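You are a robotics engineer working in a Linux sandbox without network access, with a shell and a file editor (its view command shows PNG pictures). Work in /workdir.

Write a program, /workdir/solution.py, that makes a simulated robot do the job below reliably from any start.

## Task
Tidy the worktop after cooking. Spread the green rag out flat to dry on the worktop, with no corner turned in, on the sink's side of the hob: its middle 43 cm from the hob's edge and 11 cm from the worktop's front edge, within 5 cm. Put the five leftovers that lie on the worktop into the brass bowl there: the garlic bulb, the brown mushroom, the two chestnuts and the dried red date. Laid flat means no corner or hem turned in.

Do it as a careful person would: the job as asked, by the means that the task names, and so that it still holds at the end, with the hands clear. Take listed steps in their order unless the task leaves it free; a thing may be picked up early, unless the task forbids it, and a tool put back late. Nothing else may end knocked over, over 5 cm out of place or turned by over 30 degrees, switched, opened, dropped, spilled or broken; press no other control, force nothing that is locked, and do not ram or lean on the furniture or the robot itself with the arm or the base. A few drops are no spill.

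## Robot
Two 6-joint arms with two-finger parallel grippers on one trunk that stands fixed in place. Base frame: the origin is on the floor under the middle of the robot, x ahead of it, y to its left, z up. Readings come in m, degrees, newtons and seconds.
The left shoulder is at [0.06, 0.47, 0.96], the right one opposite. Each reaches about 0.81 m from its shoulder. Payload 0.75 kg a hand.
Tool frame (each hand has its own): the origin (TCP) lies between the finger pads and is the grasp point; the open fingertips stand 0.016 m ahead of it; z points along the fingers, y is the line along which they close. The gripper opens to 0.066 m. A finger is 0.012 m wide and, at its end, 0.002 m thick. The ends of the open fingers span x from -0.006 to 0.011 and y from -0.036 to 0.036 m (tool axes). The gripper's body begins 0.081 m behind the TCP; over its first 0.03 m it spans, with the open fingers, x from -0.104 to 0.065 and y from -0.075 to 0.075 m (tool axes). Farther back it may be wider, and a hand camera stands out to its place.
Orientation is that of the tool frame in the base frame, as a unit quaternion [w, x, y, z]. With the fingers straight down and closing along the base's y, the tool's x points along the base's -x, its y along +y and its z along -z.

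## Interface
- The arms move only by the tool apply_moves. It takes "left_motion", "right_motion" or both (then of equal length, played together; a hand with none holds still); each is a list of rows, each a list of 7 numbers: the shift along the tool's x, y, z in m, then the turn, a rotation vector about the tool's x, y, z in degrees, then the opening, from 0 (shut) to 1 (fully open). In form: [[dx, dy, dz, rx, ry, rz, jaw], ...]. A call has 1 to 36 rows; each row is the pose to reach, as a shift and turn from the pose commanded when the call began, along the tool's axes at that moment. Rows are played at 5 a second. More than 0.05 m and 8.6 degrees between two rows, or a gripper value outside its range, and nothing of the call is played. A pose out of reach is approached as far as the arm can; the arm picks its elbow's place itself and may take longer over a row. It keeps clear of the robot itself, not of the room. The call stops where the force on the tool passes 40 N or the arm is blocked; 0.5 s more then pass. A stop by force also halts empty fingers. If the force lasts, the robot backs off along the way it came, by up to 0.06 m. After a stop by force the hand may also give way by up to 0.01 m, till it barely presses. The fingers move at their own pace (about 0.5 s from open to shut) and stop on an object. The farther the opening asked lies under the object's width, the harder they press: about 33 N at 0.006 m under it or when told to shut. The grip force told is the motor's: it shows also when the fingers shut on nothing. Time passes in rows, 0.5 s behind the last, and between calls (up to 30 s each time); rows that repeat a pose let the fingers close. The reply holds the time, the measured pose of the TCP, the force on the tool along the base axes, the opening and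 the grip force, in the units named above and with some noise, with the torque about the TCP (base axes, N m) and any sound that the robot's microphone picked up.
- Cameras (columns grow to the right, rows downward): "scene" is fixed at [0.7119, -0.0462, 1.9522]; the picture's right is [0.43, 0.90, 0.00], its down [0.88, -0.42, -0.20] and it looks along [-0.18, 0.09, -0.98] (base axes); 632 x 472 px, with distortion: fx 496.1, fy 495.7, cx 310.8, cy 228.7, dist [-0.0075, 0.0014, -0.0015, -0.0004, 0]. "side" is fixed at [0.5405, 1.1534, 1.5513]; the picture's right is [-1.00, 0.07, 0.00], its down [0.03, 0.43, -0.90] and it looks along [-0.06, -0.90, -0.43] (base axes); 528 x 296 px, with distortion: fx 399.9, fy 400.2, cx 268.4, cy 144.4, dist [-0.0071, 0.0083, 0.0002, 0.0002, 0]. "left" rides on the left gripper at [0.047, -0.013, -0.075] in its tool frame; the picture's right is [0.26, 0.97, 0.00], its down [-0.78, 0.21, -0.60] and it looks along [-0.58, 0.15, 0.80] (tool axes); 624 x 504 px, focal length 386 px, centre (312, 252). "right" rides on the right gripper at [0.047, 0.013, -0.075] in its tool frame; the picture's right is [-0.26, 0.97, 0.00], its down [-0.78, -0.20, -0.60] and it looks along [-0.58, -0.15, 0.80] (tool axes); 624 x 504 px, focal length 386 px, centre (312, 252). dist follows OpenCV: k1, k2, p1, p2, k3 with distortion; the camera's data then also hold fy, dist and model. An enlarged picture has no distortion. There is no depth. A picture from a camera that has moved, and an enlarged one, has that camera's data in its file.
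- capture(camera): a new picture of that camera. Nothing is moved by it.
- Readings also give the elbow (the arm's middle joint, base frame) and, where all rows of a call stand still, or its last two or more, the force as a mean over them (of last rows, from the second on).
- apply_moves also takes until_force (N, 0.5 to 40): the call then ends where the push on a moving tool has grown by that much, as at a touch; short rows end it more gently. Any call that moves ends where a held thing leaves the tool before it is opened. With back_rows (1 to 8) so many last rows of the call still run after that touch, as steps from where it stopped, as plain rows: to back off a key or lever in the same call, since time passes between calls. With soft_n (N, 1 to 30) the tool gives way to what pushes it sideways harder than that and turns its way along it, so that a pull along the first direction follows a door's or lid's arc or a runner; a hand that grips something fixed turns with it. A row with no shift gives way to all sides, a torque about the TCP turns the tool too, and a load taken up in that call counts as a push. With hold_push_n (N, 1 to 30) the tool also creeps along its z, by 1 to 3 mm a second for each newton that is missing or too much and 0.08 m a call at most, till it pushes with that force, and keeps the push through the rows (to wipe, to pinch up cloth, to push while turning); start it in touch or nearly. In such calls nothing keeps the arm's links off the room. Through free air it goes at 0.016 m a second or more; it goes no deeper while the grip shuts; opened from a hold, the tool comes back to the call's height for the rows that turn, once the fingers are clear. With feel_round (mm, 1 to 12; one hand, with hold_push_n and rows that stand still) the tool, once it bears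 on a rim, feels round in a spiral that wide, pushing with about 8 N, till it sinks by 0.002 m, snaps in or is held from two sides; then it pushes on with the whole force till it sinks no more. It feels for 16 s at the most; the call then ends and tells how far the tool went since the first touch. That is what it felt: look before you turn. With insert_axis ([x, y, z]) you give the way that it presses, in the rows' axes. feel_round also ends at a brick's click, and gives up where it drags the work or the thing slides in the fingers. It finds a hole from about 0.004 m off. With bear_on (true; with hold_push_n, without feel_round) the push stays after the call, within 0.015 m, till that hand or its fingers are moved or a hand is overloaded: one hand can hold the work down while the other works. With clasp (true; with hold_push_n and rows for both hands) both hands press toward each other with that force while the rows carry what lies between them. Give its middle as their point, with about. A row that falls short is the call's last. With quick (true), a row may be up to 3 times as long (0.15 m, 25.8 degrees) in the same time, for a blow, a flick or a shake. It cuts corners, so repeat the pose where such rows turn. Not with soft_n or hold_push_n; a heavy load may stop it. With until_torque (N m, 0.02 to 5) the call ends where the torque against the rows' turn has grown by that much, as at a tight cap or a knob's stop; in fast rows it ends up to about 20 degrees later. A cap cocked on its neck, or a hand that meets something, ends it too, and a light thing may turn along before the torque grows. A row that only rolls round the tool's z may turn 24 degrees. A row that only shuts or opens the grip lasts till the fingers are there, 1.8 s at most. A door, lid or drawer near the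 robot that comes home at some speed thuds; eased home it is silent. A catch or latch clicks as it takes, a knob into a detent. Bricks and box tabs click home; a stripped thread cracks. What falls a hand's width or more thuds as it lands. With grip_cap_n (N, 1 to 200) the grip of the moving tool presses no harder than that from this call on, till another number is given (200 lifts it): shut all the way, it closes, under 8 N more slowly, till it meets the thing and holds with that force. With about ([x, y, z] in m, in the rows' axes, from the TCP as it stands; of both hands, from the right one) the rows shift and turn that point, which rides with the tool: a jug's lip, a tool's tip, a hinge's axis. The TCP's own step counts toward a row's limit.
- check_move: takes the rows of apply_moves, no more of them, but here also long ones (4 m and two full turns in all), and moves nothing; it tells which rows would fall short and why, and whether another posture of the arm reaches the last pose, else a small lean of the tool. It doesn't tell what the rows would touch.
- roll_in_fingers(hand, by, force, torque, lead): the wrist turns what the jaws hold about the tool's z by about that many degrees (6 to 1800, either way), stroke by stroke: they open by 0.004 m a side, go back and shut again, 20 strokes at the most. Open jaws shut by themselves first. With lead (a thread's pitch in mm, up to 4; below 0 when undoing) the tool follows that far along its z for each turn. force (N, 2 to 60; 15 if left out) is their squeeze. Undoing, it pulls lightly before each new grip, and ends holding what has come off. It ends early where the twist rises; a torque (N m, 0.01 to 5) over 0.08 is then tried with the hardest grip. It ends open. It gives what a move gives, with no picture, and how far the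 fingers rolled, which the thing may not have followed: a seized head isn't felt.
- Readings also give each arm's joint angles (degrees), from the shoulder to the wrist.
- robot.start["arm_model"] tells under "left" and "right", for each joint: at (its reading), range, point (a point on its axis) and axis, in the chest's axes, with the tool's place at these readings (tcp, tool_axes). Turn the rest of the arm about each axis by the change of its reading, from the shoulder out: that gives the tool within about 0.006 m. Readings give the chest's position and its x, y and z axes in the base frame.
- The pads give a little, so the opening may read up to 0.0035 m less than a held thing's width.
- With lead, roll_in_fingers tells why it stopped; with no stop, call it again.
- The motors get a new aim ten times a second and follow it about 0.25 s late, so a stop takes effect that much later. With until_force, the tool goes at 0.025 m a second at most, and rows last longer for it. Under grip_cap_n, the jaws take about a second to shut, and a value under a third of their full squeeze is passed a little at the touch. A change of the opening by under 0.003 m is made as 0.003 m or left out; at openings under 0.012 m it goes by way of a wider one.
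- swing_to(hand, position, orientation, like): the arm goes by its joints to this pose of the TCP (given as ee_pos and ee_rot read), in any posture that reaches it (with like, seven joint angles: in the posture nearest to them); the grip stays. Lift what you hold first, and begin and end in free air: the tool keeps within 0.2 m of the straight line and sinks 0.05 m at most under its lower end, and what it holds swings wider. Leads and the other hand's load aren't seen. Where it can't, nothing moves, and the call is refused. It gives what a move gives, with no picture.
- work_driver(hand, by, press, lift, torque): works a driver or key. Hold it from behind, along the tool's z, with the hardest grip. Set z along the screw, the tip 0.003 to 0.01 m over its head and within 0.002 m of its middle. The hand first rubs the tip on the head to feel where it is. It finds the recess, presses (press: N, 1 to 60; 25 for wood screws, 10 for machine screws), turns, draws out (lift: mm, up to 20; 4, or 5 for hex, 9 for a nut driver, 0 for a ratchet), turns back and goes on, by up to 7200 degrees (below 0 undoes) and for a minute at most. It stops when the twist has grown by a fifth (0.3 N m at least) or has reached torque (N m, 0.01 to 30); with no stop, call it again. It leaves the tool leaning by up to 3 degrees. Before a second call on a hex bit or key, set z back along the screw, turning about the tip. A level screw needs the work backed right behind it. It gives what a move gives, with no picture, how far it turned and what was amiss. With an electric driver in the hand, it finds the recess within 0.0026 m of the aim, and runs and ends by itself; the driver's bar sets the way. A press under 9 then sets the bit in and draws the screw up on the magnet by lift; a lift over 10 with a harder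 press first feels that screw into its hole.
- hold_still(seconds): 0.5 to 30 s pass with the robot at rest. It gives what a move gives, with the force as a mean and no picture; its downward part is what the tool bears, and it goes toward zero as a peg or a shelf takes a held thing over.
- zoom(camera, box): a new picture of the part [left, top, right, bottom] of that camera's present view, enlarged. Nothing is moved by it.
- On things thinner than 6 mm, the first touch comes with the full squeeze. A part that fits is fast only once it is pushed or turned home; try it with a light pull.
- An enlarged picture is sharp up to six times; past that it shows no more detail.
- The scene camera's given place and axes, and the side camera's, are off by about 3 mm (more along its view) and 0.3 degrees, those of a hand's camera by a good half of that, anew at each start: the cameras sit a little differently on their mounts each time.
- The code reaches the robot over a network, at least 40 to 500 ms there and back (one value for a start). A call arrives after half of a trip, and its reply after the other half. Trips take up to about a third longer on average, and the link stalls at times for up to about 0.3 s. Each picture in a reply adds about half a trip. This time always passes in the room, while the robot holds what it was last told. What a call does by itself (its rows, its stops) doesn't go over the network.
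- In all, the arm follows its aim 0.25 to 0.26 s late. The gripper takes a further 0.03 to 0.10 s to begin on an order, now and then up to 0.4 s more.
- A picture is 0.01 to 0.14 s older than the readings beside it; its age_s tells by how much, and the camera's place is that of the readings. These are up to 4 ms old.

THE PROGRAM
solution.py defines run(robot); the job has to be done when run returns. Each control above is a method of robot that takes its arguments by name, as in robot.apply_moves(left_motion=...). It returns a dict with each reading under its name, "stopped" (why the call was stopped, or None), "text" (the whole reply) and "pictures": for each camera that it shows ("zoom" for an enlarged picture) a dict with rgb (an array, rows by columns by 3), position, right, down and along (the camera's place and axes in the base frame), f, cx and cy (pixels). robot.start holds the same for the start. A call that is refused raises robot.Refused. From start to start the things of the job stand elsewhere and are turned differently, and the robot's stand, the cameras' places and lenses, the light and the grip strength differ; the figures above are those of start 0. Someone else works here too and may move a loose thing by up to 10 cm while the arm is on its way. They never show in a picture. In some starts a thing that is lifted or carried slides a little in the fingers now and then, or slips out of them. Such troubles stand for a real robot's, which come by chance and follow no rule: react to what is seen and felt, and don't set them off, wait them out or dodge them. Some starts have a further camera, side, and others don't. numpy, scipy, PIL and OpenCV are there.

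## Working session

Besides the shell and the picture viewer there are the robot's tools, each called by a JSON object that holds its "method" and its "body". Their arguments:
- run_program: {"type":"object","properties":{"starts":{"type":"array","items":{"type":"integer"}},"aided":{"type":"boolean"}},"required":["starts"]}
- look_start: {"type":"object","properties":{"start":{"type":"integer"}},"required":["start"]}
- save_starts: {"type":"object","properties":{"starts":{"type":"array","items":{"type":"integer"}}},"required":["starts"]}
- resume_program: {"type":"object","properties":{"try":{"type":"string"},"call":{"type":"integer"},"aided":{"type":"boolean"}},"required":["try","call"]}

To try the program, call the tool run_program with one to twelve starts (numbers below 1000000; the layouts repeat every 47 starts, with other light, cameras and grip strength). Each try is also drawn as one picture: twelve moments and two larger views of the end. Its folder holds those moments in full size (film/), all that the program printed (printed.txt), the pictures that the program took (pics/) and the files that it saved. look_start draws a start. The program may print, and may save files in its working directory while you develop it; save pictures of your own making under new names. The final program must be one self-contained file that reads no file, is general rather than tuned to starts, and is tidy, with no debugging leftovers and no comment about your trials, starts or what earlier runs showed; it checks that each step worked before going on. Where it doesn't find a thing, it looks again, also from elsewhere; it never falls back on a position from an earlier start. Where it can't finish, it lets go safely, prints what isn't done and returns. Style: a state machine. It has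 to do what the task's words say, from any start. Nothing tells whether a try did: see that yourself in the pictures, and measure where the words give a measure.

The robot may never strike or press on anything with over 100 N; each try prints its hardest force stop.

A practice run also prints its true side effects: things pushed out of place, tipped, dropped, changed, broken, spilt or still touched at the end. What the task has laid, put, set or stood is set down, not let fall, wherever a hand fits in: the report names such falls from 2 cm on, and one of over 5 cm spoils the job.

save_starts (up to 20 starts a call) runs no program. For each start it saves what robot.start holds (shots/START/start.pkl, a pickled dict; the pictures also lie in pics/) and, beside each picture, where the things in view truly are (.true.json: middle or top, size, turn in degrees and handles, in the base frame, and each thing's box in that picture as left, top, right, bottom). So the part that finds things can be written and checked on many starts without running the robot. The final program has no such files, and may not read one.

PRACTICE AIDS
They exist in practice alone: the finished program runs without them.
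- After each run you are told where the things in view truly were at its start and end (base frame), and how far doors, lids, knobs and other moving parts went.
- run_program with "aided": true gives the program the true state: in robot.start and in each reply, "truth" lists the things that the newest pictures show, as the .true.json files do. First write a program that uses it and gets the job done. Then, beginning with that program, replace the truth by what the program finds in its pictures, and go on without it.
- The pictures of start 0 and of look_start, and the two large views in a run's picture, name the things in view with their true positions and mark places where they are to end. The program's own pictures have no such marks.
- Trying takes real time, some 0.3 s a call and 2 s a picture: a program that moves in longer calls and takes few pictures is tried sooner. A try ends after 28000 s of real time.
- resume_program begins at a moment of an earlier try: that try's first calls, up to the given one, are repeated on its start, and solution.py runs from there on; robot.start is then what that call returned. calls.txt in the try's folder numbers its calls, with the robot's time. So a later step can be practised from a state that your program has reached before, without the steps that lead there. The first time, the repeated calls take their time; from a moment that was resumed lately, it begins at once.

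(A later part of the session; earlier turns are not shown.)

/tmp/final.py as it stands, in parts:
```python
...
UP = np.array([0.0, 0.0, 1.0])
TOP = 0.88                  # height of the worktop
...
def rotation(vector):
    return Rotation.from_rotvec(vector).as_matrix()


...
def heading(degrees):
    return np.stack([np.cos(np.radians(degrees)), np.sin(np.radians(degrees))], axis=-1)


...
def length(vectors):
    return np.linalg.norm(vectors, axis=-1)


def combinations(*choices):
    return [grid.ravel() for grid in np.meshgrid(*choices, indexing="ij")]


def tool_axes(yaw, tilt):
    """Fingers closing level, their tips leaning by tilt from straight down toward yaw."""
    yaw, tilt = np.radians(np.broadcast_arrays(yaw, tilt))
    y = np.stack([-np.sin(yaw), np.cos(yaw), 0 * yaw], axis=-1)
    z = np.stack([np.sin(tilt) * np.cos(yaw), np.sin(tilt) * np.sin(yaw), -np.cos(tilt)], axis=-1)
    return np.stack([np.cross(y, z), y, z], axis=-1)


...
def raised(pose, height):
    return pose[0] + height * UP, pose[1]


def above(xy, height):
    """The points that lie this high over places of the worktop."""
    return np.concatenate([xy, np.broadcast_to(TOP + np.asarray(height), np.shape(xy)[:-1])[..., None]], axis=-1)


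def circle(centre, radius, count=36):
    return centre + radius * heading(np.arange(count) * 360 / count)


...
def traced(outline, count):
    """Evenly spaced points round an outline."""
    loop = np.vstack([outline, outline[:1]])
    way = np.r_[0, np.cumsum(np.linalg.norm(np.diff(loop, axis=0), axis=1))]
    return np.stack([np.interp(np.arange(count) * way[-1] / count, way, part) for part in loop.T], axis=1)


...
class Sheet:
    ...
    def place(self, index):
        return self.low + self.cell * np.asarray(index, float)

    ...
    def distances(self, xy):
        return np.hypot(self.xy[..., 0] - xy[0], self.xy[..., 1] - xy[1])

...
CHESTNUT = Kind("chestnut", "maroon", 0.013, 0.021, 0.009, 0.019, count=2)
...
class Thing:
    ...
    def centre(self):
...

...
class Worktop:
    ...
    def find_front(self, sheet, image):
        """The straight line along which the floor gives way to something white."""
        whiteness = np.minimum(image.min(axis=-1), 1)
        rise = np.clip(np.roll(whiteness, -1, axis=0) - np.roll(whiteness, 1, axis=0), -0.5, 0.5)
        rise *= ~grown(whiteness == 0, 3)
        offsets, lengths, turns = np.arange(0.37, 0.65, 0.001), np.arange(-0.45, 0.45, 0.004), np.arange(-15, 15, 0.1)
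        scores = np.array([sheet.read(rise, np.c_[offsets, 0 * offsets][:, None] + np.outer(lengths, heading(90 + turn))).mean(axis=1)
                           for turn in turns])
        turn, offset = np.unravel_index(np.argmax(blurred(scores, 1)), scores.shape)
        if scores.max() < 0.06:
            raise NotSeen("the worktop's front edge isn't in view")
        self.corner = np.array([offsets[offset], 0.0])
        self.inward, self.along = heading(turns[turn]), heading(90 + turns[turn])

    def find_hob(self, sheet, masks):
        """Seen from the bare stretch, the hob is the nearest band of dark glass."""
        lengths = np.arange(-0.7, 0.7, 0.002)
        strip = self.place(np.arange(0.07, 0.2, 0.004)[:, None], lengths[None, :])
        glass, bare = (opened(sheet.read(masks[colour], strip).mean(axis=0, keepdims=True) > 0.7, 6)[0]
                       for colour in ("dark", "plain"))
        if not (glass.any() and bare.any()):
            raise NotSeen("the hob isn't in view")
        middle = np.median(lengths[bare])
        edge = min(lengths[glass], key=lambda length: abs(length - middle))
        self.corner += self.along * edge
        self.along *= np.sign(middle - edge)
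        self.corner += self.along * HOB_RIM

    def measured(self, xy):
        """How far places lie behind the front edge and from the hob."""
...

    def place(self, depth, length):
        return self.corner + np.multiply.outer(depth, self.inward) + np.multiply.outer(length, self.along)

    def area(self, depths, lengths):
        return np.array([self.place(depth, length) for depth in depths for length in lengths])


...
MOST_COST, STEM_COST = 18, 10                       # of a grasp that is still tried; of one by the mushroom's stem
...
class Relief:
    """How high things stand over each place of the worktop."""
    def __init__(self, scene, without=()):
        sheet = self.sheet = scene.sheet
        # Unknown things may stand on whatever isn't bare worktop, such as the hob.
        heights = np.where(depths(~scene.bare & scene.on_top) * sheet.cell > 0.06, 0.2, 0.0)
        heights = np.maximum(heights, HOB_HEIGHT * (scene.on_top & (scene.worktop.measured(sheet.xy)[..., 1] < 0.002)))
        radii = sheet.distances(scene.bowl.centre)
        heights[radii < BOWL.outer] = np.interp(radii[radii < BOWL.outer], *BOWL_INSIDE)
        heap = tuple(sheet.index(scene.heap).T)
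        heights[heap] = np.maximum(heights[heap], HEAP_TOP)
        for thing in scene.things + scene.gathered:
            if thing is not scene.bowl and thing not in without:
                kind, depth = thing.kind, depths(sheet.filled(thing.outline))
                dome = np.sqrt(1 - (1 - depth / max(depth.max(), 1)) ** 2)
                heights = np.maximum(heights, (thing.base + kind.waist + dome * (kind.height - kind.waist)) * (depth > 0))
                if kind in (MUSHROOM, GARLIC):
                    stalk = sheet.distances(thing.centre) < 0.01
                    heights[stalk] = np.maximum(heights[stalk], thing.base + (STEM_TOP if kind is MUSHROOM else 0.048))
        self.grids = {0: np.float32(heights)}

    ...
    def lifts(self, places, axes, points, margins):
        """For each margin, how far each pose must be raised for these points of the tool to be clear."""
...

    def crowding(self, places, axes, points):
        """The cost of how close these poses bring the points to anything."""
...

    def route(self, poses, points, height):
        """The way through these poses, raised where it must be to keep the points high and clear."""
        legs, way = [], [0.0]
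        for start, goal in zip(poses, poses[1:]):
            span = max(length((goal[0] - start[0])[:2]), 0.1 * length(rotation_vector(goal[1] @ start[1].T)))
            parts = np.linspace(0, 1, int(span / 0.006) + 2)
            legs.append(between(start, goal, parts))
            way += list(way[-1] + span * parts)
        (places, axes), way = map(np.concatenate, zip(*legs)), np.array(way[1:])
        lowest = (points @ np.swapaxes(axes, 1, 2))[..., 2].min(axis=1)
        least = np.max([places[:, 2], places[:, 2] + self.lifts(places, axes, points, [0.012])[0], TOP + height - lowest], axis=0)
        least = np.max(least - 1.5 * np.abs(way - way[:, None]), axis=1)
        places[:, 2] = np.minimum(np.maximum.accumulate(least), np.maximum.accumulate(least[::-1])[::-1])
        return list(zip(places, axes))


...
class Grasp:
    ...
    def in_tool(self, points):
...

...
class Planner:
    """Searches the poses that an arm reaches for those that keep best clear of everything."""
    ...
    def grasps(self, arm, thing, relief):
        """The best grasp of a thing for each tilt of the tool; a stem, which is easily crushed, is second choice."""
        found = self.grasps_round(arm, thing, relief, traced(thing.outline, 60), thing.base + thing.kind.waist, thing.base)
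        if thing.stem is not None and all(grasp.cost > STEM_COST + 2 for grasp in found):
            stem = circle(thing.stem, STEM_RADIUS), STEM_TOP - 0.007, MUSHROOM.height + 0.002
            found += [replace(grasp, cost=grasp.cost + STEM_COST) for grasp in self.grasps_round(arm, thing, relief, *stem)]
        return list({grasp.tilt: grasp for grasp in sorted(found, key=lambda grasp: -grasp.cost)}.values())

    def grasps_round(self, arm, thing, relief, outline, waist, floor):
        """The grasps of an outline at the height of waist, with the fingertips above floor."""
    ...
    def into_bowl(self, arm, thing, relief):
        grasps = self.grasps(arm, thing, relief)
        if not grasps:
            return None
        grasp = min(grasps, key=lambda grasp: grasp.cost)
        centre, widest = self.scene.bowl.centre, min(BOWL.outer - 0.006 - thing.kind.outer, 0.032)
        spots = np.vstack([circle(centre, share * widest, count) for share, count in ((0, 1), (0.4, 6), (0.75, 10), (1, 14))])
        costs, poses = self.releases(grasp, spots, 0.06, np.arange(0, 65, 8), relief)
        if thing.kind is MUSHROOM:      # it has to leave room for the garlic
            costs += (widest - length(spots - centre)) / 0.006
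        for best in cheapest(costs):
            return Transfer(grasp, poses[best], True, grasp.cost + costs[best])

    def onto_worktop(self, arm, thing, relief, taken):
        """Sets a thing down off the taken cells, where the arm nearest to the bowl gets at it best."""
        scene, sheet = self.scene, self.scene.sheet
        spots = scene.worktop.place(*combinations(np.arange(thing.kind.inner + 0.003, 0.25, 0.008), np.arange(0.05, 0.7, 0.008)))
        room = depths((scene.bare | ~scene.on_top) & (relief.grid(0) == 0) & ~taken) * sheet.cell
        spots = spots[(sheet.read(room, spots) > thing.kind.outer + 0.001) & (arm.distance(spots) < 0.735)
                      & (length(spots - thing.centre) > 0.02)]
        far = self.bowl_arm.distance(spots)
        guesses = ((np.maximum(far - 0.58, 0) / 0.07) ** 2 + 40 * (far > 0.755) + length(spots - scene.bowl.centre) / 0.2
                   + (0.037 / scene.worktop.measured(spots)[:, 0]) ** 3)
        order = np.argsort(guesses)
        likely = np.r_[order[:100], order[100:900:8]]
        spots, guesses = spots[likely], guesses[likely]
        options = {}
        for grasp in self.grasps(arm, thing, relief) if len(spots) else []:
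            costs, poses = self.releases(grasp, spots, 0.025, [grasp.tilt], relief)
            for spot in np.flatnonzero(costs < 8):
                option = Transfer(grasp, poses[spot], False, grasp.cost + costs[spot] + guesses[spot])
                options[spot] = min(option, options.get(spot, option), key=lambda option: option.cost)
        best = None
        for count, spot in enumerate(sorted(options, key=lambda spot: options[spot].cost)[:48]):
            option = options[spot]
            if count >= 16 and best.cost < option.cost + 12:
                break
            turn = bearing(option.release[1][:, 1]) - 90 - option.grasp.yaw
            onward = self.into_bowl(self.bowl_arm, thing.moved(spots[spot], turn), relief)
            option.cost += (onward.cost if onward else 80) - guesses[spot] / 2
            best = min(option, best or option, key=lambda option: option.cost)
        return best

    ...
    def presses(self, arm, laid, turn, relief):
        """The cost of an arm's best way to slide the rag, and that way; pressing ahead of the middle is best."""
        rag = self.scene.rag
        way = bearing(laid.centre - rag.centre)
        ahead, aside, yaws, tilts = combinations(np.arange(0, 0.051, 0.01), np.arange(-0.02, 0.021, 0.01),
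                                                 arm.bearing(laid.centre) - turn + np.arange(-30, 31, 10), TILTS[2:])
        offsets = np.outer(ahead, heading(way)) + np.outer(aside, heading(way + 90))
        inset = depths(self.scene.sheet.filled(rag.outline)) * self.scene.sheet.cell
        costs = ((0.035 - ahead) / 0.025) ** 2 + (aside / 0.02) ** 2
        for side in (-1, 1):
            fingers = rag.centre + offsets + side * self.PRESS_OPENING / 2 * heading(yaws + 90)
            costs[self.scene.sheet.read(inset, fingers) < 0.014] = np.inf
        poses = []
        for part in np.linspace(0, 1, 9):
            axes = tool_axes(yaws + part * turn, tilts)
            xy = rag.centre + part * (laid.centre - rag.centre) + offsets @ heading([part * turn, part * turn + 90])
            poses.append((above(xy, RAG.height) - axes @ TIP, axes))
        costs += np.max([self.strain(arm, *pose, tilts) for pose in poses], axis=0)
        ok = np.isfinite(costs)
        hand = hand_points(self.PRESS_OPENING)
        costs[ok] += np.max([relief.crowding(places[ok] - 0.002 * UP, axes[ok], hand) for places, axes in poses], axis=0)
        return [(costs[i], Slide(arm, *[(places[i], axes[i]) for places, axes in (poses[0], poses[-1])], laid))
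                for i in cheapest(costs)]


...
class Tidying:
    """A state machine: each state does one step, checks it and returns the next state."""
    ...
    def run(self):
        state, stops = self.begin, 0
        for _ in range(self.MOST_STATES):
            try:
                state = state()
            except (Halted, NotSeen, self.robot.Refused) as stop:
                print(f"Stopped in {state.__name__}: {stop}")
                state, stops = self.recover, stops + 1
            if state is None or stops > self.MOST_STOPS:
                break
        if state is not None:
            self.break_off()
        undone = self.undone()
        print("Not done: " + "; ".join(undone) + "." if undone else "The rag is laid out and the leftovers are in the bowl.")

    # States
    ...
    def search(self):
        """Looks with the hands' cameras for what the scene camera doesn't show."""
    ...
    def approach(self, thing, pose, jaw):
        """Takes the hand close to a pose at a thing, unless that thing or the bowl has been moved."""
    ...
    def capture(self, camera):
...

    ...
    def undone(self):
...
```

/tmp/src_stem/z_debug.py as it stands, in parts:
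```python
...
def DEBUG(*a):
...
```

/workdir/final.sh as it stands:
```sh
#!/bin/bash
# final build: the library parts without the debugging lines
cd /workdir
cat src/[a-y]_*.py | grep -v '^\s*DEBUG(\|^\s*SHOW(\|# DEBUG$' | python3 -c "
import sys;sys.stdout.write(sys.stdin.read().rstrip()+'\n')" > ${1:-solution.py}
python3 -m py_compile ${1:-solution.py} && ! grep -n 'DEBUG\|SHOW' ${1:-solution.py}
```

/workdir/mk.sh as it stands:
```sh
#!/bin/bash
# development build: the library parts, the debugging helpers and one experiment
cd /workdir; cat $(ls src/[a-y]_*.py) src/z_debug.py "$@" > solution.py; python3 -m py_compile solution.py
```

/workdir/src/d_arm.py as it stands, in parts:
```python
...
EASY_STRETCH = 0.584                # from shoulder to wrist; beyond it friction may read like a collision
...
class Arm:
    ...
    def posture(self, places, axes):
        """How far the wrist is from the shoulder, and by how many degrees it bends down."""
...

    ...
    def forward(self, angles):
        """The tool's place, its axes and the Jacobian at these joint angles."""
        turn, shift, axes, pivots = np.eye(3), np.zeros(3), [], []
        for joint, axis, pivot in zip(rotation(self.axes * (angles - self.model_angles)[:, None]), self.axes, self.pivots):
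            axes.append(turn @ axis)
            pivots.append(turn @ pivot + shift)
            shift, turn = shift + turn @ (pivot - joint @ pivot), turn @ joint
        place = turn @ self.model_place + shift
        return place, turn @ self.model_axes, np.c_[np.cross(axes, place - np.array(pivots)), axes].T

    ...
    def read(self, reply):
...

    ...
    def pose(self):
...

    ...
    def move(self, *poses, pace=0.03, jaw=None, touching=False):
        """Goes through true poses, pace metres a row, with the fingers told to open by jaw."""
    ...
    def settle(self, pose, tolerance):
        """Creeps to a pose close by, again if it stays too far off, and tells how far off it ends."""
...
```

```bash
cd /workdir && python3 - <<'E'
def edit(p,*pairs):
    s=open(p).read()
    for a,b in pairs:
        assert s.count(a)==1,(p,a)
        s=s.replace(a,b)
    open(p,'w').write(s)
edit('src/b_sight.py',
("""        scores = np.array([sheet.read(rise, np.c_[offsets, 0 * offsets][:, None] + np.outer(lengths, heading(90 + turn))).mean(axis=1)
                           for turn in turns])
""","""        middles = np.c_[offsets, 0 * offsets][:, None]
        scores = np.array([sheet.read(rise, middles + np.outer(lengths, heading(90 + turn))).mean(axis=1)
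                           for turn in turns])
"""),
("key=lambda length: abs(length - middle))","key=lambda along: abs(along - middle))"),
("""    def place(self, depth, length):
        return self.corner + np.multiply.outer(depth, self.inward) + np.multiply.outer(length, self.along)
""","""    def place(self, from_front, from_hob):
        return self.corner + np.multiply.outer(from_front, self.inward) + np.multiply.outer(from_hob, self.along)
"""),
("""    def area(self, depths, lengths):
        return np.array([self.place(depth, length) for depth in depths for length in lengths])
""","""    def area(self, from_front, from_hob):
        \"\"\"The places at all combinations of these distances.\"\"\"
        return self.place(*combinations(from_front, from_hob))
"""))
edit('src/d_arm.py',
("""        for joint, axis, pivot in zip(rotation(self.axes * (angles - self.model_angles)[:, None]), self.axes, self.pivots):
""","""        joints = rotation(self.axes * (angles - self.model_angles)[:, None])
        for joint, axis, pivot in zip(joints, self.axes, self.pivots):
"""))
edit('src/e_plan.py',
("""                heights = np.maximum(heights, (thing.base + kind.waist + dome * (kind.height - kind.waist)) * (depth > 0))
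""","""                surface = thing.base + kind.waist + dome * (kind.height - kind.waist)
                heights = np.maximum(heights, surface * (depth > 0))
"""),
("""        least = np.max([places[:, 2], places[:, 2] + self.lifts(places, axes, points, [0.012])[0], TOP + height - lowest], axis=0)
""","""        clear = places[:, 2] + self.lifts(places, axes, points, [0.012])[0]
        least = np.max([places[:, 2], clear, TOP + height - lowest], axis=0)
"""),
("""        found = self.grasps_round(arm, thing, relief, traced(thing.outline, 60), thing.base + thing.kind.waist, thing.base)
""","""        body = traced(thing.outline, 60), thing.base + thing.kind.waist, thing.base
        found = self.grasps_round(arm, thing, relief, *body)
"""),
("""            found += [replace(grasp, cost=grasp.cost + STEM_COST) for grasp in self.grasps_round(arm, thing, relief, *stem)]
""","""            found += [replace(grasp, cost=grasp.cost + STEM_COST)
                      for grasp in self.grasps_round(arm, thing, relief, *stem)]
"""),
("""        spots = np.vstack([circle(centre, share * widest, count) for share, count in ((0, 1), (0.4, 6), (0.75, 10), (1, 14))])
""","""        spots = np.vstack([circle(centre, share * widest, count)
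                           for share, count in ((0, 1), (0.4, 6), (0.75, 10), (1, 14))])
"""),
("""        spots = scene.worktop.place(*combinations(np.arange(thing.kind.inner + 0.003, 0.25, 0.008), np.arange(0.05, 0.7, 0.008)))
""","""        spots = scene.worktop.area(np.arange(thing.kind.inner + 0.003, 0.25, 0.008), np.arange(0.05, 0.7, 0.008))
"""),
("""        guesses = ((np.maximum(far - 0.58, 0) / 0.07) ** 2 + 40 * (far > 0.755) + length(spots - scene.bowl.centre) / 0.2
                   + (0.037 / scene.worktop.measured(spots)[:, 0]) ** 3)
""","""        guesses = ((np.maximum(far - 0.58, 0) / 0.07) ** 2 + 40 * (far > 0.755)
                   + length(spots - scene.bowl.centre) / 0.2 + (0.037 / scene.worktop.measured(spots)[:, 0]) ** 3)
"""),
("""        costs[ok] += np.max([relief.crowding(places[ok] - 0.002 * UP, axes[ok], hand) for places, axes in poses], axis=0)
""","""        costs[ok] += np.max([relief.crowding(places[ok] - 0.002 * UP, axes[ok], hand)
                             for places, axes in poses], axis=0)
"""))
edit('src/f_job.py',
("""        undone = self.undone()
        print("Not done: " + "; ".join(undone) + "." if undone else "The rag is laid out and the leftovers are in the bowl.")
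""","""        undone = "; ".join(self.undone())
        print(f"Not done: {undone}." if undone else "The rag is laid out and the leftovers are in the bowl.")
"""))
E
./final.sh /tmp/final.py; awk 'length>120' /tmp/final.py | wc -l; ./mk.sh; cat t_stress.py | head -40; timeout 200 python3 t_plan.py 3 43 2>&1 | cut -c1-200 | head -24
```

```text
0
from lib import *
import lib,json,sys,time,types
from t_see import see
lib.DEBUG=lambda *a:None
seed,count=int(sys.argv[1]),int(sys.argv[2]); only=[int(a) for a in sys.argv[3:]]
def gap(a,b):
    if cv2.pointPolygonTest(np.float32(b.outline),tuple(map(float,a.centre)),False)>0: return -1
    return min(-cv2.pointPolygonTest(np.float32(b.outline),tuple(map(float,p)),True) for p in traced(a.outline,24))
for trial in only or range(seed,seed+count):
    rng=np.random.default_rng(trial);s=rng.integers(47)
    d=pickle.load(open(f'shots/{s}/start.pkl','rb'));sc=see([d['pictures']['scene']]);sc.gathered=[];sc.heap=sc.heap[:0]
    if len(sc.loose)<5: continue
    arms=[Arm(types.SimpleNamespace(start=d),h) for h in HANDS];o=[];victim=(sc.loose+[sc.rag,sc.bowl])[rng.choice(7,p=[.08,.42,.12,.12,.2,.03,.03])];note=''
    def disturb(th):
        global victim,note
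        if th is not victim: return False
        victim=None
        for _ in range(200):
            n=th.moved(th.centre+rng.uniform(.07,.1)*heading(rng.uniform(0,360)));m=sc.worktop.measured(n.outline)
            if m[:,0].min()>-.004-.02*(th.kind is BOWL) and m[:,1].min()>.006 and m[:,1].max()<.745 and all(gap(n,t)>.007 and gap(t,n)>.007 for t in sc.things if t is not th):
                note=f'{th.kind.name}->{(sc.worktop.measured(n.centre)*1000).round().astype(int)} d{min(a.distance(n.centre) for a in arms):.3f}'
                if th.kind is RAG: sc.rag=n
                elif th.kind is BOWL: sc.bowl=n
                else: sc.loose[sc.loose.index(th)]=n
                return True
    def do(T):
        g=T.grasp;th=g.thing
        if disturb(th) or T.into_bowl and disturb(sc.bowl): return
        c=T.release[0]+T.release[1]@g.in_tool(above(th.centre,th.kind.waist))
        o.append(f"{th.kind.name[:1]}:{g.arm.hand[0]}{'S'*int(g.width<.015)}{'B' if T.into_bowl else 'w'}{g.cost:.0f}")
        n=th.moved(c[:2],bearing(T.release[1][:,1])-90-g.yaw);sc.loose.remove(th)
        if T.into_bowl:
            n.base=max(.006,c[2]-TOP-th.kind.waist-.008);o[-1]+=f'h{(c[2]-TOP-th.kind.waist)*1000:.0f}'
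            if th.kind in (MUSHROOM,GARLIC): n.base=.018;sc.gathered.append(n)
            else: sc.heap=np.vstack([sc.heap,sc.sheet.xy[sc.sheet.filled(n.outline)]])
        else: sc.loose.append(n)
    bad=''
    for k in range(16):
        P=Planner(sc,arms,[]);T=None
        if length(sc.rag.centre-sc.worktop.place(.11,.43))>.015 and 'rag' not in o:
3 [-0. -0.] 21s m:lw t44 s74 c15 @[ 25 338] | rag t36 press[ -3 -30] sh[0 0] | d:rB t0 s-13 c3 h11 | c:rB t40 s62 c6 h25 | c:rB t52 s72 c9 h27 | m:rB t48 s64 c9 h36 | g:rB t12 s47 c4 h40
43 [-0.  0.] 15s rag t36 press[ -4 -30] sh[0 0] | d:rB t0 s-13 c3 h10 | c:rB t44 s57 c5 h25 | c:rB t54 s76 c9 h28 | m:rSB t44 s69 c19 h36 | g:rB t4 s58 c6 h40
```

```bash
cd /workdir && ./final.sh && cp solution.py final_v1.py && grep -n "open(\|pickle\|import " solution.py | head -12
```

```text
2:from collections import Counter
3:from dataclasses import dataclass, replace
5:import cv2
6:import numpy as np
7:from scipy.optimize import least_squares
8:from scipy.spatial.transform import Rotation
```

{"method": "run_program", "body": {"starts": [513]}}

```text
start 513: the program ran to its end; ended at 260 s after 128 calls; force stops 0; side effects: table chestnut was dropped, not set down; chestnut was let fall 6 cm into its place; picture: runs/040_start513/film.png
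truly, at the start (base frame, m): green rag middle [0.56, 0.299, 0.881], its own corners [[0.495, 0.359, 0.881], [0.528, 0.216, 0.881], [0.625, 0.239, 0.881], [0.591, 0.381, 0.881]], 100% lying open; worktop top [0.64, -0.1, 0.88], turned -90.0 degrees; dried jujube middle [0.485, -0.275, 0.888], turned -90.0 degrees; brass bowl middle [0.515, -0.114, 0.908], turned -90.0 degrees; garlic bulb middle [0.556, -0.227, 0.898], turned 45.0 degrees; shiitake mushroom middle [0.626, -0.048, 0.897], turned -84.0 degrees; chestnut middle [0.485, 0.075, 0.89], turned -90.0 degrees; chestnut middle [0.485, 0.13, 0.89], turned -90.0 degrees
truly, at the end (base frame, m): green rag middle [0.582, 0.093, 0.881], its own corners [[0.532, 0.166, 0.881], [0.533, 0.018, 0.881], [0.632, 0.02, 0.881], [0.63, 0.166, 0.881]], 100% lying open; worktop top [0.64, -0.1, 0.88], turned -90.0 degrees; dried jujube middle [0.502, -0.137, 0.892], turned -89.0 degrees; brass bowl middle [0.51, -0.118, 0.908], turned -85.0 degrees; garlic bulb middle [0.517, -0.098, 0.914], turned 134.0 degrees; shiitake mushroom middle [0.493, -0.132, 0.92], turned -56.0 degrees; chestnut middle [0.529, -0.123, 0.894], turned -49.0 degrees; chestnut middle [0.502, -0.106, 0.894], turned -105.0 degrees
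truly, parts that move: tap lever turns from 0 (shut) to 55 (open) degrees: 0 at the start, 0 to 0 on the way, 0 at the end; top kitchen drawer slides from 0 (shut) to 400 (open) mm: 0 at the start, 0 to 0 on the way, 0 at the end
Stopped in carry: stopped in row 10 (right hand): the held thing left the tool; the commanded pose is now the measured one
Stopped in carry: stopped in row 18 (right hand): the held thing left the tool; the commanded pose is now the measured one
The rag is laid out and the leftovers are in the bowl.
```

View /workdir/runs/040_start513/film.png

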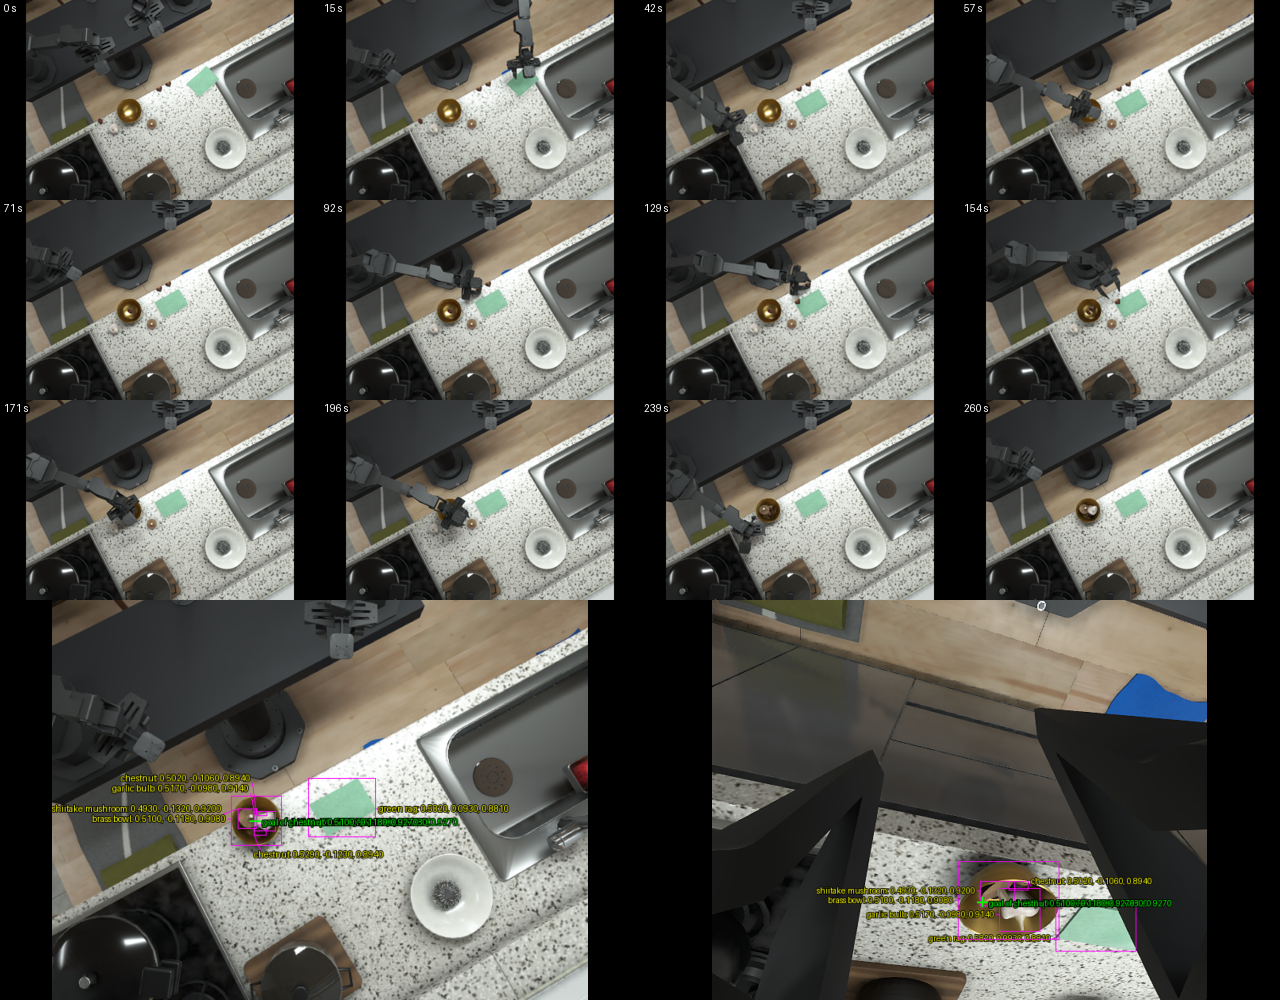

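```bash
cd /workdir && cat > t_slips.py <<'E'
import re,glob,sys,collections
tot=collections.Counter();runs=0
for f in sorted(sum([glob.glob(f'runs/{p}*/debug.txt') for p in sys.argv[1:]],[])):
    plan=grip=settle=None;n=0;runs+=1
    for l in open(f):
        if l.startswith('PLAN') and 'slide' not in l: plan=l.split();n+=1
        if l.startswith('settle'): settle=l.strip()[12:]
        if l.startswith('grip') and ' 0.0 t' in l:
            grip=l.split();gs=settle;tot[plan[1]]+=1
        if l.startswith('STOPPED') and 'left the tool' in l:
            t=float(re.search(r't: ([\d.]+)',l)[1]);h=plan[2]
            m=re.search(h+r'_ee_pos: \[(.*?)\]',l);P=' '.join(plan)
            print(f[5:-10],'n',n,plan[1],h,plan[3],'tilt',re.search(r'tilt (\d+)',P)[1],'w',re.search(r'width (\S+)',P)[1],'jaw',grip[-2:],gs,'row',re.search(r'row (\d+)',l)[1],'dt',round(t-float(grip[4]),1),m and m[1])
print(runs,tot)
E
python3 t_slips.py 01 02 03 | cut -c1-190; grep -n "apply_moves" runs/040_start513/calls.txt | wc -l; ls runs/040_start513
```

```text
012_start183 n 3 chestnut right bowl tilt 52 w 0.032 jaw ['0.0287', '8.2'] [-1.3 -0.1  2.1] row 9 dt 2.8 0.5874, -0.0137, 0.9609
012_start183 n 8 chestnut right bowl tilt 48 w 0.033 jaw ['0.0293', '6.8'] [ 0.3 -1.1  1.1] row 4 dt 2.3 0.559, -0.0133, 0.9482
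012_start183 n 9 chestnut right bowl tilt 48 w 0.031 jaw ['0.0287', '9.1'] [0.4 0.1 1. ] row 6 dt 2.4 0.5776, -0.0215, 0.9632
013_start236 n 3 chestnut right bowl tilt 48 w 0.033 jaw ['0.0299', '6.6'] [-0.7 -0.   2.5] row 7 dt 3.3 0.5541, -0.0037, 0.9353
017_start318 n 2 mushroom left worktop tilt 58 w 0.012 jaw ['0.0099', '3.5'] [-0.9 -1.3  1. ] row 9 dt 2.9 0.5593, -0.0065, 0.9287
020_start307 n 9 garlic right bowl tilt 44 w 0.05 jaw ['0.0448', '8.0'] [-0.2  1.5  0.4] row 6 dt 3.0 0.6402, -0.1567, 0.9714
65
calls.txt
film
film.png
pics
printed.txt
solution.pyTraceback (most recent call last):
  File "/workdir/t_slips.py", line 13, in <module>
    print(f[5:-10],'n',n,plan[1],h,plan[3],'tilt',re.search(r'tilt (\d+)',P)[1],'w',re.search(r'width (\S+)',P)[1],'jaw',grip[-2:],gs,'row',re.search(r'row (\d+)',l)[1],'dt',round(t-float(grip[4]),1),m and m[1])
                                                                                                                         ~~~~^^^^^
TypeError: 'NoneType' object is not subscriptable
```

```bash
cd /workdir && sed -i "s/if l.startswith('STOPPED') and 'left the tool' in l:/if l.startswith('STOPPED') and 'left the tool' in l and grip:/" t_slips.py && python3 t_slips.py 01 02 03 | cut -c1-190; awk '$2>118 && $2<180' runs/040_start513/calls.txt | tr '\n' ';' | cut -c1-900; ls runs/040_start513/pics/*right.png | tr '\n' ' ' | sed 's/runs.040_start513.pics.//g'
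```

```text
012_start183 n 3 chestnut right bowl tilt 52 w 0.032 jaw ['0.0287', '8.2'] [-1.3 -0.1  2.1] row 9 dt 2.8 0.5874, -0.0137, 0.9609
012_start183 n 8 chestnut right bowl tilt 48 w 0.033 jaw ['0.0293', '6.8'] [ 0.3 -1.1  1.1] row 4 dt 2.3 0.559, -0.0133, 0.9482
012_start183 n 9 chestnut right bowl tilt 48 w 0.031 jaw ['0.0287', '9.1'] [0.4 0.1 1. ] row 6 dt 2.4 0.5776, -0.0215, 0.9632
013_start236 n 3 chestnut right bowl tilt 48 w 0.033 jaw ['0.0299', '6.6'] [-0.7 -0.   2.5] row 7 dt 3.3 0.5541, -0.0037, 0.9353
017_start318 n 2 mushroom left worktop tilt 58 w 0.012 jaw ['0.0099', '3.5'] [-0.9 -1.3  1. ] row 9 dt 2.9 0.5593, -0.0065, 0.9287
020_start307 n 9 garlic right bowl tilt 44 w 0.05 jaw ['0.0448', '8.0'] [-0.2  1.5  0.4] row 6 dt 3.0 0.6402, -0.1567, 0.9714
030_start338 n 7 garlic right bowl tilt 24 w 0.051 jaw ['0.0408', '7.5'] [-0.1  0.  -0.9] row 4 dt 2.1 0.6015, -0.1844, 0.9799
030_start359 n 4 chestnut left worktop tilt 40 w 0.03 jaw ['0.0292', '5.4'] [ 0.  -0.6  1.2] row 7 dt 3.1 0.5637, 0.0316, 0.911
035_start2 n 5 chestnut right bowl tilt 28 w 0.028 jaw ['0.0246', '7.1'] [2.4 1.3 6.2] row 4 dt 2.3 0.5135, -0.0444, 0.9214
036_start470 n 4 chestnut right bowl tilt 54 w 0.031 jaw ['0.0282', '8.0'] [-1.5  0.7 -0.3] row 7 dt 3.5 0.5451, 0.067, 0.9378
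038_start471 n 7 chestnut right bowl tilt 54 w 0.029 jaw ['0.0291', '5.7'] [ 0.7 -1.6  0.2] row 7 dt 2.7 0.5354, 0.069, 0.9381
039_start476 n 4 chestnut right bowl tilt 54 w 0.031 jaw ['0.0289', '7.6'] [ 0.7 -0.5 -0. ] row 10 dt 4.0 0.5423, 0.0305, 0.9481
039_start500 n 6 mushroom right bowl tilt 16 w 0.052 jaw ['0.0298', '8.9'] [-0.3  0.8  1.4] row 3 dt 28.0 0.6116, -0.2829, 0.9128
107 Counter({'chestnut': 175, 'mushroom': 139, 'date': 72, 'garlic': 71})
56 119.1 s apply_moves;57 119.5 s capture;58 120.3 s capture;59 123.3 s apply_moves;60 125.2 s apply_moves;61 128.6 s apply_moves;62 129.0 s capture;63 135.2 s apply_moves;64 136.9 s apply_moves;65 139.1 s apply_moves;66 142.7 s apply_moves;67 143.1 s capture;68 143.7 s zoom;69 144.2 s zoom;70 144.8 s zoom;71 153.9 s apply_moves;72 154.3 s capture;73 155.1 s capture;74 158.1 s apply_moves;75 160.0 s apply_moves;76 161.5 s apply_moves;77 164.8 s apply_moves;78 165.2 s capture;79 169.6 s apply_moves;80 170.0 s capture;81 170.7 s capture;82 173.5 s apply_moves;83 175.2 s apply_moves;84 176.9 s apply_moves;85 179.2 s apply_moves;
000_right.png 010_right.png 029_right.png 038_right.png 053_right.png 072_right.png 090_right.png 099_right.png 113_right.png 120_right.png 133_right.png 140_right.png 
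```

```bash
cd /workdir && cat > t_slips2.py <<'E'
import re,glob,sys,collections,numpy as np
R=[]
for f in sorted(sum([glob.glob(f'runs/{p}*/debug.txt') for p in sys.argv[1:]],[])):
    cur=plan=None;inplace=False
    for l in open(f):
        if l.startswith('PLAN') and 'slide' not in l: plan=l;cur=None
        if l.startswith('settle'): settle=re.search(r'\[(.*?)\]',l)[1].split()
        if l.startswith('grip') and ' 0.0 t' in l and plan and float(l.split()[-2])>.004:
            g=l.split();p=plan.split()
            cur=dict(run=f[5:-10],kind=p[1],hand=p[2],to=p[3],tilt=int(re.search(r'tilt (\d+)',plan)[1]),w=float(re.search(r'width (\S+)',plan)[1]),z=float(re.search(r'at \[(.*?)\]',plan)[1].split()[2]),yaw=int(re.search(r'yaw (\S+)',plan)[1]),jaw=float(g[-2]),F=float(g[-1]),dz=float(settle[2]),slip=False,after=None);R.append(cur)
        elif l.startswith('move') and cur and cur['after'] is None and not cur['slip']: cur['after']=float(l.split()[-2])
        if l.startswith('STOPPED') and 'left the tool' in l and cur: cur['slip']=True
for kind in('chestnut','date','garlic','mushroom'):
    for lo,hi in((0,30),(30,40),(40,47),(47,51),(51,70)):
        S=[r for r in R if r['kind']==kind and lo<=r['tilt']<hi and r['w']>.015]
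        if S:
            d=np.array([r['jaw']-r['after'] for r in S if r['after'] and not r['slip']])*1000
            print(kind,lo,hi,'n',len(S),'slips',sum(r['slip'] for r in S),'w-jaw',np.round(np.median([r['w']-r['jaw'] for r in S])*1000,1),'z',np.round(np.median([r['z'] for r in S]),3),'dz',np.round(np.median([r['dz'] for r in S]),1),'jaw loss in carry',np.percentile(d,[50,90,100]).round(1) if len(d) else '')
E
python3 t_slips2.py 012 013 017 02 03
```

```text
chestnut 0 30 n 44 slips 1 w-jaw -4.3 z 0.898 dz 0.6 jaw loss in carry [ 0.   0.3 36.2]
chestnut 30 40 n 16 slips 0 w-jaw 0.7 z 0.898 dz 1.2 jaw loss in carry [0.  0.3 0.4]
chestnut 40 47 n 32 slips 1 w-jaw 0.7 z 0.898 dz 0.7 jaw loss in carry [0.  0.  0.2]
chestnut 47 51 n 16 slips 3 w-jaw 1.4 z 0.899 dz 0.8 jaw loss in carry [0.  0.  0.4]
chestnut 51 70 n 57 slips 4 w-jaw 1.3 z 0.897 dz 0.6 jaw loss in carry [0.  0.  2.1]
date 0 30 n 64 slips 0 w-jaw 1.9 z 0.896 dz 0.2 jaw loss in carry [0.  0.5 1. ]
garlic 0 30 n 56 slips 1 w-jaw 3.3 z 0.899 dz 0.6 jaw loss in carry [0.  0.7 2.2]
garlic 30 40 n 2 slips 0 w-jaw 3.0 z 0.899 dz 0.2 jaw loss in carry [0. 0. 0.]
garlic 40 47 n 8 slips 1 w-jaw 5.3 z 0.899 dz 0.6 jaw loss in carry [0.  0.2 0.5]
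garlic 51 70 n 1 slips 0 w-jaw 5.2 z 0.905 dz -4.0 jaw loss in carry [0. 0. 0.]
mushroom 0 30 n 19 slips 0 w-jaw 4.4 z 0.901 dz 0.3 jaw loss in carry [0.3 1.2 1.5]
mushroom 30 40 n 6 slips 0 w-jaw 4.1 z 0.9 dz 1.1 jaw loss in carry [0.  0.2 0.4]
mushroom 40 47 n 10 slips 0 w-jaw 4.3 z 0.898 dz 1.0 jaw loss in carry [0.  0.3 0.6]
mushroom 47 51 n 15 slips 0 w-jaw 4.5 z 0.897 dz 0.5 jaw loss in carry [0.  0.7 1. ]
mushroom 51 70 n 5 slips 0 w-jaw 5.1 z 0.897 dz 0.3 jaw loss in carry [0.1 0.3 0.3]
```

```bash
cd /workdir && python3 - <<'E'
import cv2,numpy as np
ims=[cv2.imread(f'runs/040_start513/pics/{n}_right.png') for n in ('053','072','090')]
import glob
print([ (f[-14:]) for f in sorted(glob.glob('runs/040_start513/pics/0[4-9]*.png'))])
cv2.imwrite('v/a.png',np.hstack([cv2.resize(i,None,fx=.7,fy=.7) for i in ims]))
E
```

```text
['/047_scene.png', 's/048_zoom.png', 's/049_zoom.png', 's/050_zoom.png', '/053_right.png', '/054_scene.png', '/059_scene.png', '/066_scene.png', 's/067_zoom.png', 's/068_zoom.png', 's/069_zoom.png', '/072_right.png', '/073_scene.png', '/078_scene.png', '/084_scene.png', 's/085_zoom.png', 's/086_zoom.png', 's/087_zoom.png', '/090_right.png', '/091_scene.png', '/097_scene.png', '/099_right.png']
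```

View /workdir/v/a.png

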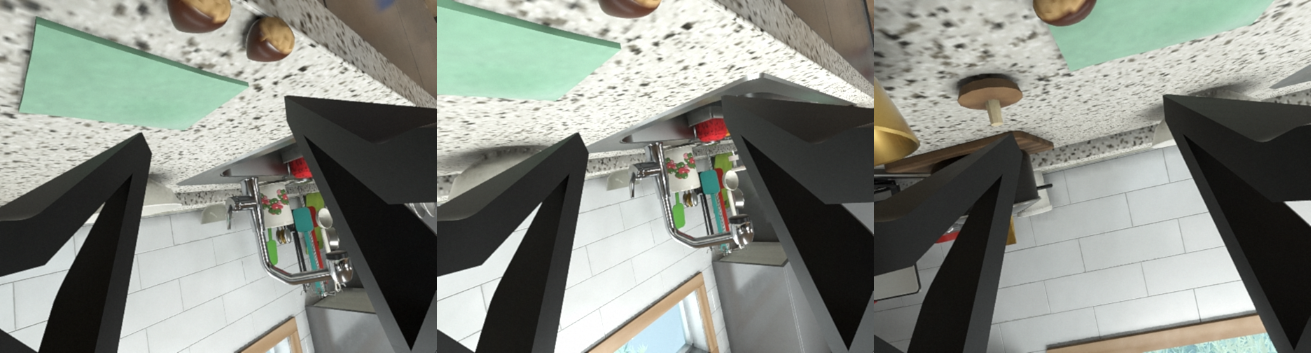

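```bash
cd /workdir && cat > exp/hold.py <<'E'

_T = dict(n=0)
def _where(self, grasp):
    T = self.robot.capture(camera="scene")["truth"] + self.robot.capture(camera=self.arm.hand)["truth"]
    place, axes = self.arm.pose
    c = [np.array(t["centre"]) for t in T if "chestnut" in t["name"]]
    c = min(c, key=lambda c: length(c - place)) if c else place + 1
    return ((c - place) @ axes * 1000).round().astype(int)
def decide(self):
    n = _T["n"]; _T["n"] += 1
    if n >= 6: return None
    nuts = [t for t in self.scene.loose if t.kind is CHESTNUT]
    thing = max(nuts, key=lambda t: t.centre[1])
    self.arm = arm = self.arms[1]
    gs = Planner(self.scene, self.arms, []).grasps(arm, thing, Relief(self.scene, without=[thing]))
    if not gs: return None
    g = min(gs, key=lambda g: g.cost)
    force, dz = (9, 20)[(n + int(self.robot.start["left_opening"] * 1e4)) % 2], (0, 0, .003, .003, .005, .005)[n]
    hold = g.in_tool(above(thing.centre, thing.kind.waist))
    g.pose = raised(g.pose, dz)
    arm.reach = max(EASY_STRETCH, arm.posture(*g.pose)[0])
    if not self.approach(thing, g.pose, g.opening): return self.withdraw
    arm.settle(g.pose, 0.002); z = (arm.pose[0][2] - g.pose[0][2] + dz) * 1000
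    out = f"HOLD tilt {g.tilt} yaw {g.yaw:.0f} plan {(hold * 1000).round().astype(int)} F {force} dz {z:.1f} open {_where(self, g)}"
    try:
        arm.grip(0.0, grip_cap_n=force); home = arm.pose
        out += f" shut {_where(self, g)} {arm.opening * 1000:.1f}"
        a = raised(home, 0.02); b = (a[0] + [0.02, -0.03, 0.01], tool_axes(g.yaw - 15, g.tilt - 8))
        arm.move(a, b, pace=0.02); out += f" up {_where(self, g)} {arm.opening * 1000:.1f}"
        arm.move(a, b, a, pace=0.02); out += f" later {_where(self, g)} {arm.opening * 1000:.1f}"
        arm.move(raised(home, 0.008), pace=0.01); arm.settle(raised(home, 0.001), 0.006); arm.grip(g.loosened)
    except Halted:
        out += " SLIP"; arm.grip(0.05)
    DEBUG(out)
    return self.withdraw
Tidying.decide = decide
Tidying.bowl_moved = lambda self: False
E
./mk.sh exp/hold.py
```

```text
(no output)
```

{"method": "run_program", "body": {"starts": [513], "aided": true}}

```text
start 513: the program ran to its end; ended at 231 s after 145 calls; force stops 0; side effects: none; picture: runs/041_start513/film.png
truly, at the start (base frame, m): green rag middle [0.56, 0.299, 0.881], its own corners [[0.495, 0.359, 0.881], [0.528, 0.216, 0.881], [0.625, 0.239, 0.881], [0.591, 0.381, 0.881]], 100% lying open; worktop top [0.64, -0.1, 0.88], turned -90.0 degrees; dried jujube middle [0.485, -0.275, 0.888], turned -90.0 degrees; brass bowl middle [0.515, -0.114, 0.908], turned -90.0 degrees; garlic bulb middle [0.556, -0.227, 0.898], turned 45.0 degrees; shiitake mushroom middle [0.626, -0.048, 0.897], turned -84.0 degrees; chestnut middle [0.485, 0.075, 0.89], turned -90.0 degrees; chestnut middle [0.485, 0.13, 0.89], turned -90.0 degrees
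truly, at the end (base frame, m): green rag middle [0.56, 0.299, 0.881], its own corners [[0.495, 0.359, 0.881], [0.528, 0.216, 0.881], [0.625, 0.239, 0.881], [0.591, 0.381, 0.881]], 100% lying open; worktop top [0.64, -0.1, 0.88], turned -90.0 degrees; dried jujube middle [0.485, -0.275, 0.888], turned -90.0 degrees; brass bowl middle [0.515, -0.114, 0.908], turned -90.0 degrees; garlic bulb middle [0.556, -0.227, 0.898], turned 45.0 degrees; shiitake mushroom middle [0.626, -0.048, 0.897], turned -84.0 degrees; chestnut middle [0.485, 0.075, 0.89], turned -90.0 degrees; chestnut middle [0.49, 0.116, 0.89], turned -118.0 degrees
truly, parts that move: top kitchen drawer slides from 0 (shut) to 400 (open) mm: 0 at the start, 0 to 0 on the way, 0 at the end
Not done: a date still lies on the worktop; a mushroom still lies on the worktop; a chestnut still lies on the worktop; a chestnut still lies on the worktop; a garlic still lies on the worktop; the rag lies 21 cm from its place.
```

```bash
cd /workdir && grep -h "^HOLD\|Error" runs/041*/debug.txt | cut -c1-200
```

```text
HOLD tilt 48 yaw 61 plan [ 7 -1  5] F 9 dz 1.6 open [8 1 5] shut [ 8 -2  4] 29.7 up [10 -2  4] 29.7 later [10 -2  4] 29.7
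HOLD tilt 50 yaw 66 plan [7 0 5] F 20 dz 3.3 open [9 2 6] shut [ 9 -1  4] 29.5 up [10 -1  4] 29.5 later [10 -1  5] 29.5
HOLD tilt 54 yaw 72 plan [6 1 5] F 9 dz 0.3 open [5 0 5] shut [4 0 5] 30.0 up [5 0 5] 30.0 later [5 0 5] 30.0
HOLD tilt 54 yaw 72 plan [6 1 6] F 20 dz 5.5 open [10  1  8] shut [9 0 7] 29.7 up [10  0  7] 29.7 later [10  0  7] 29.7
HOLD tilt 54 yaw 72 plan [6 1 6] F 9 dz 5.6 open [10  1  8] shut [12 -2  6] 24.5 SLIP
HOLD tilt 54 yaw 72 plan [5 1 7] F 20 dz 7.8 open [11  1 10] shut [15 -3  9] 20.3 SLIP
```

```bash
cd /workdir && sed -i 's/(0, 0, .003, .003, .005, .005)\[n\]/0/; s/if n >= 6: return None/if n >= 8: return None/' exp/hold.py && cat >> exp/hold.py <<'E'
Tidying.undone = lambda self: ["(test)"]
E
./mk.sh exp/hold.py
```

```text
(no output)
```

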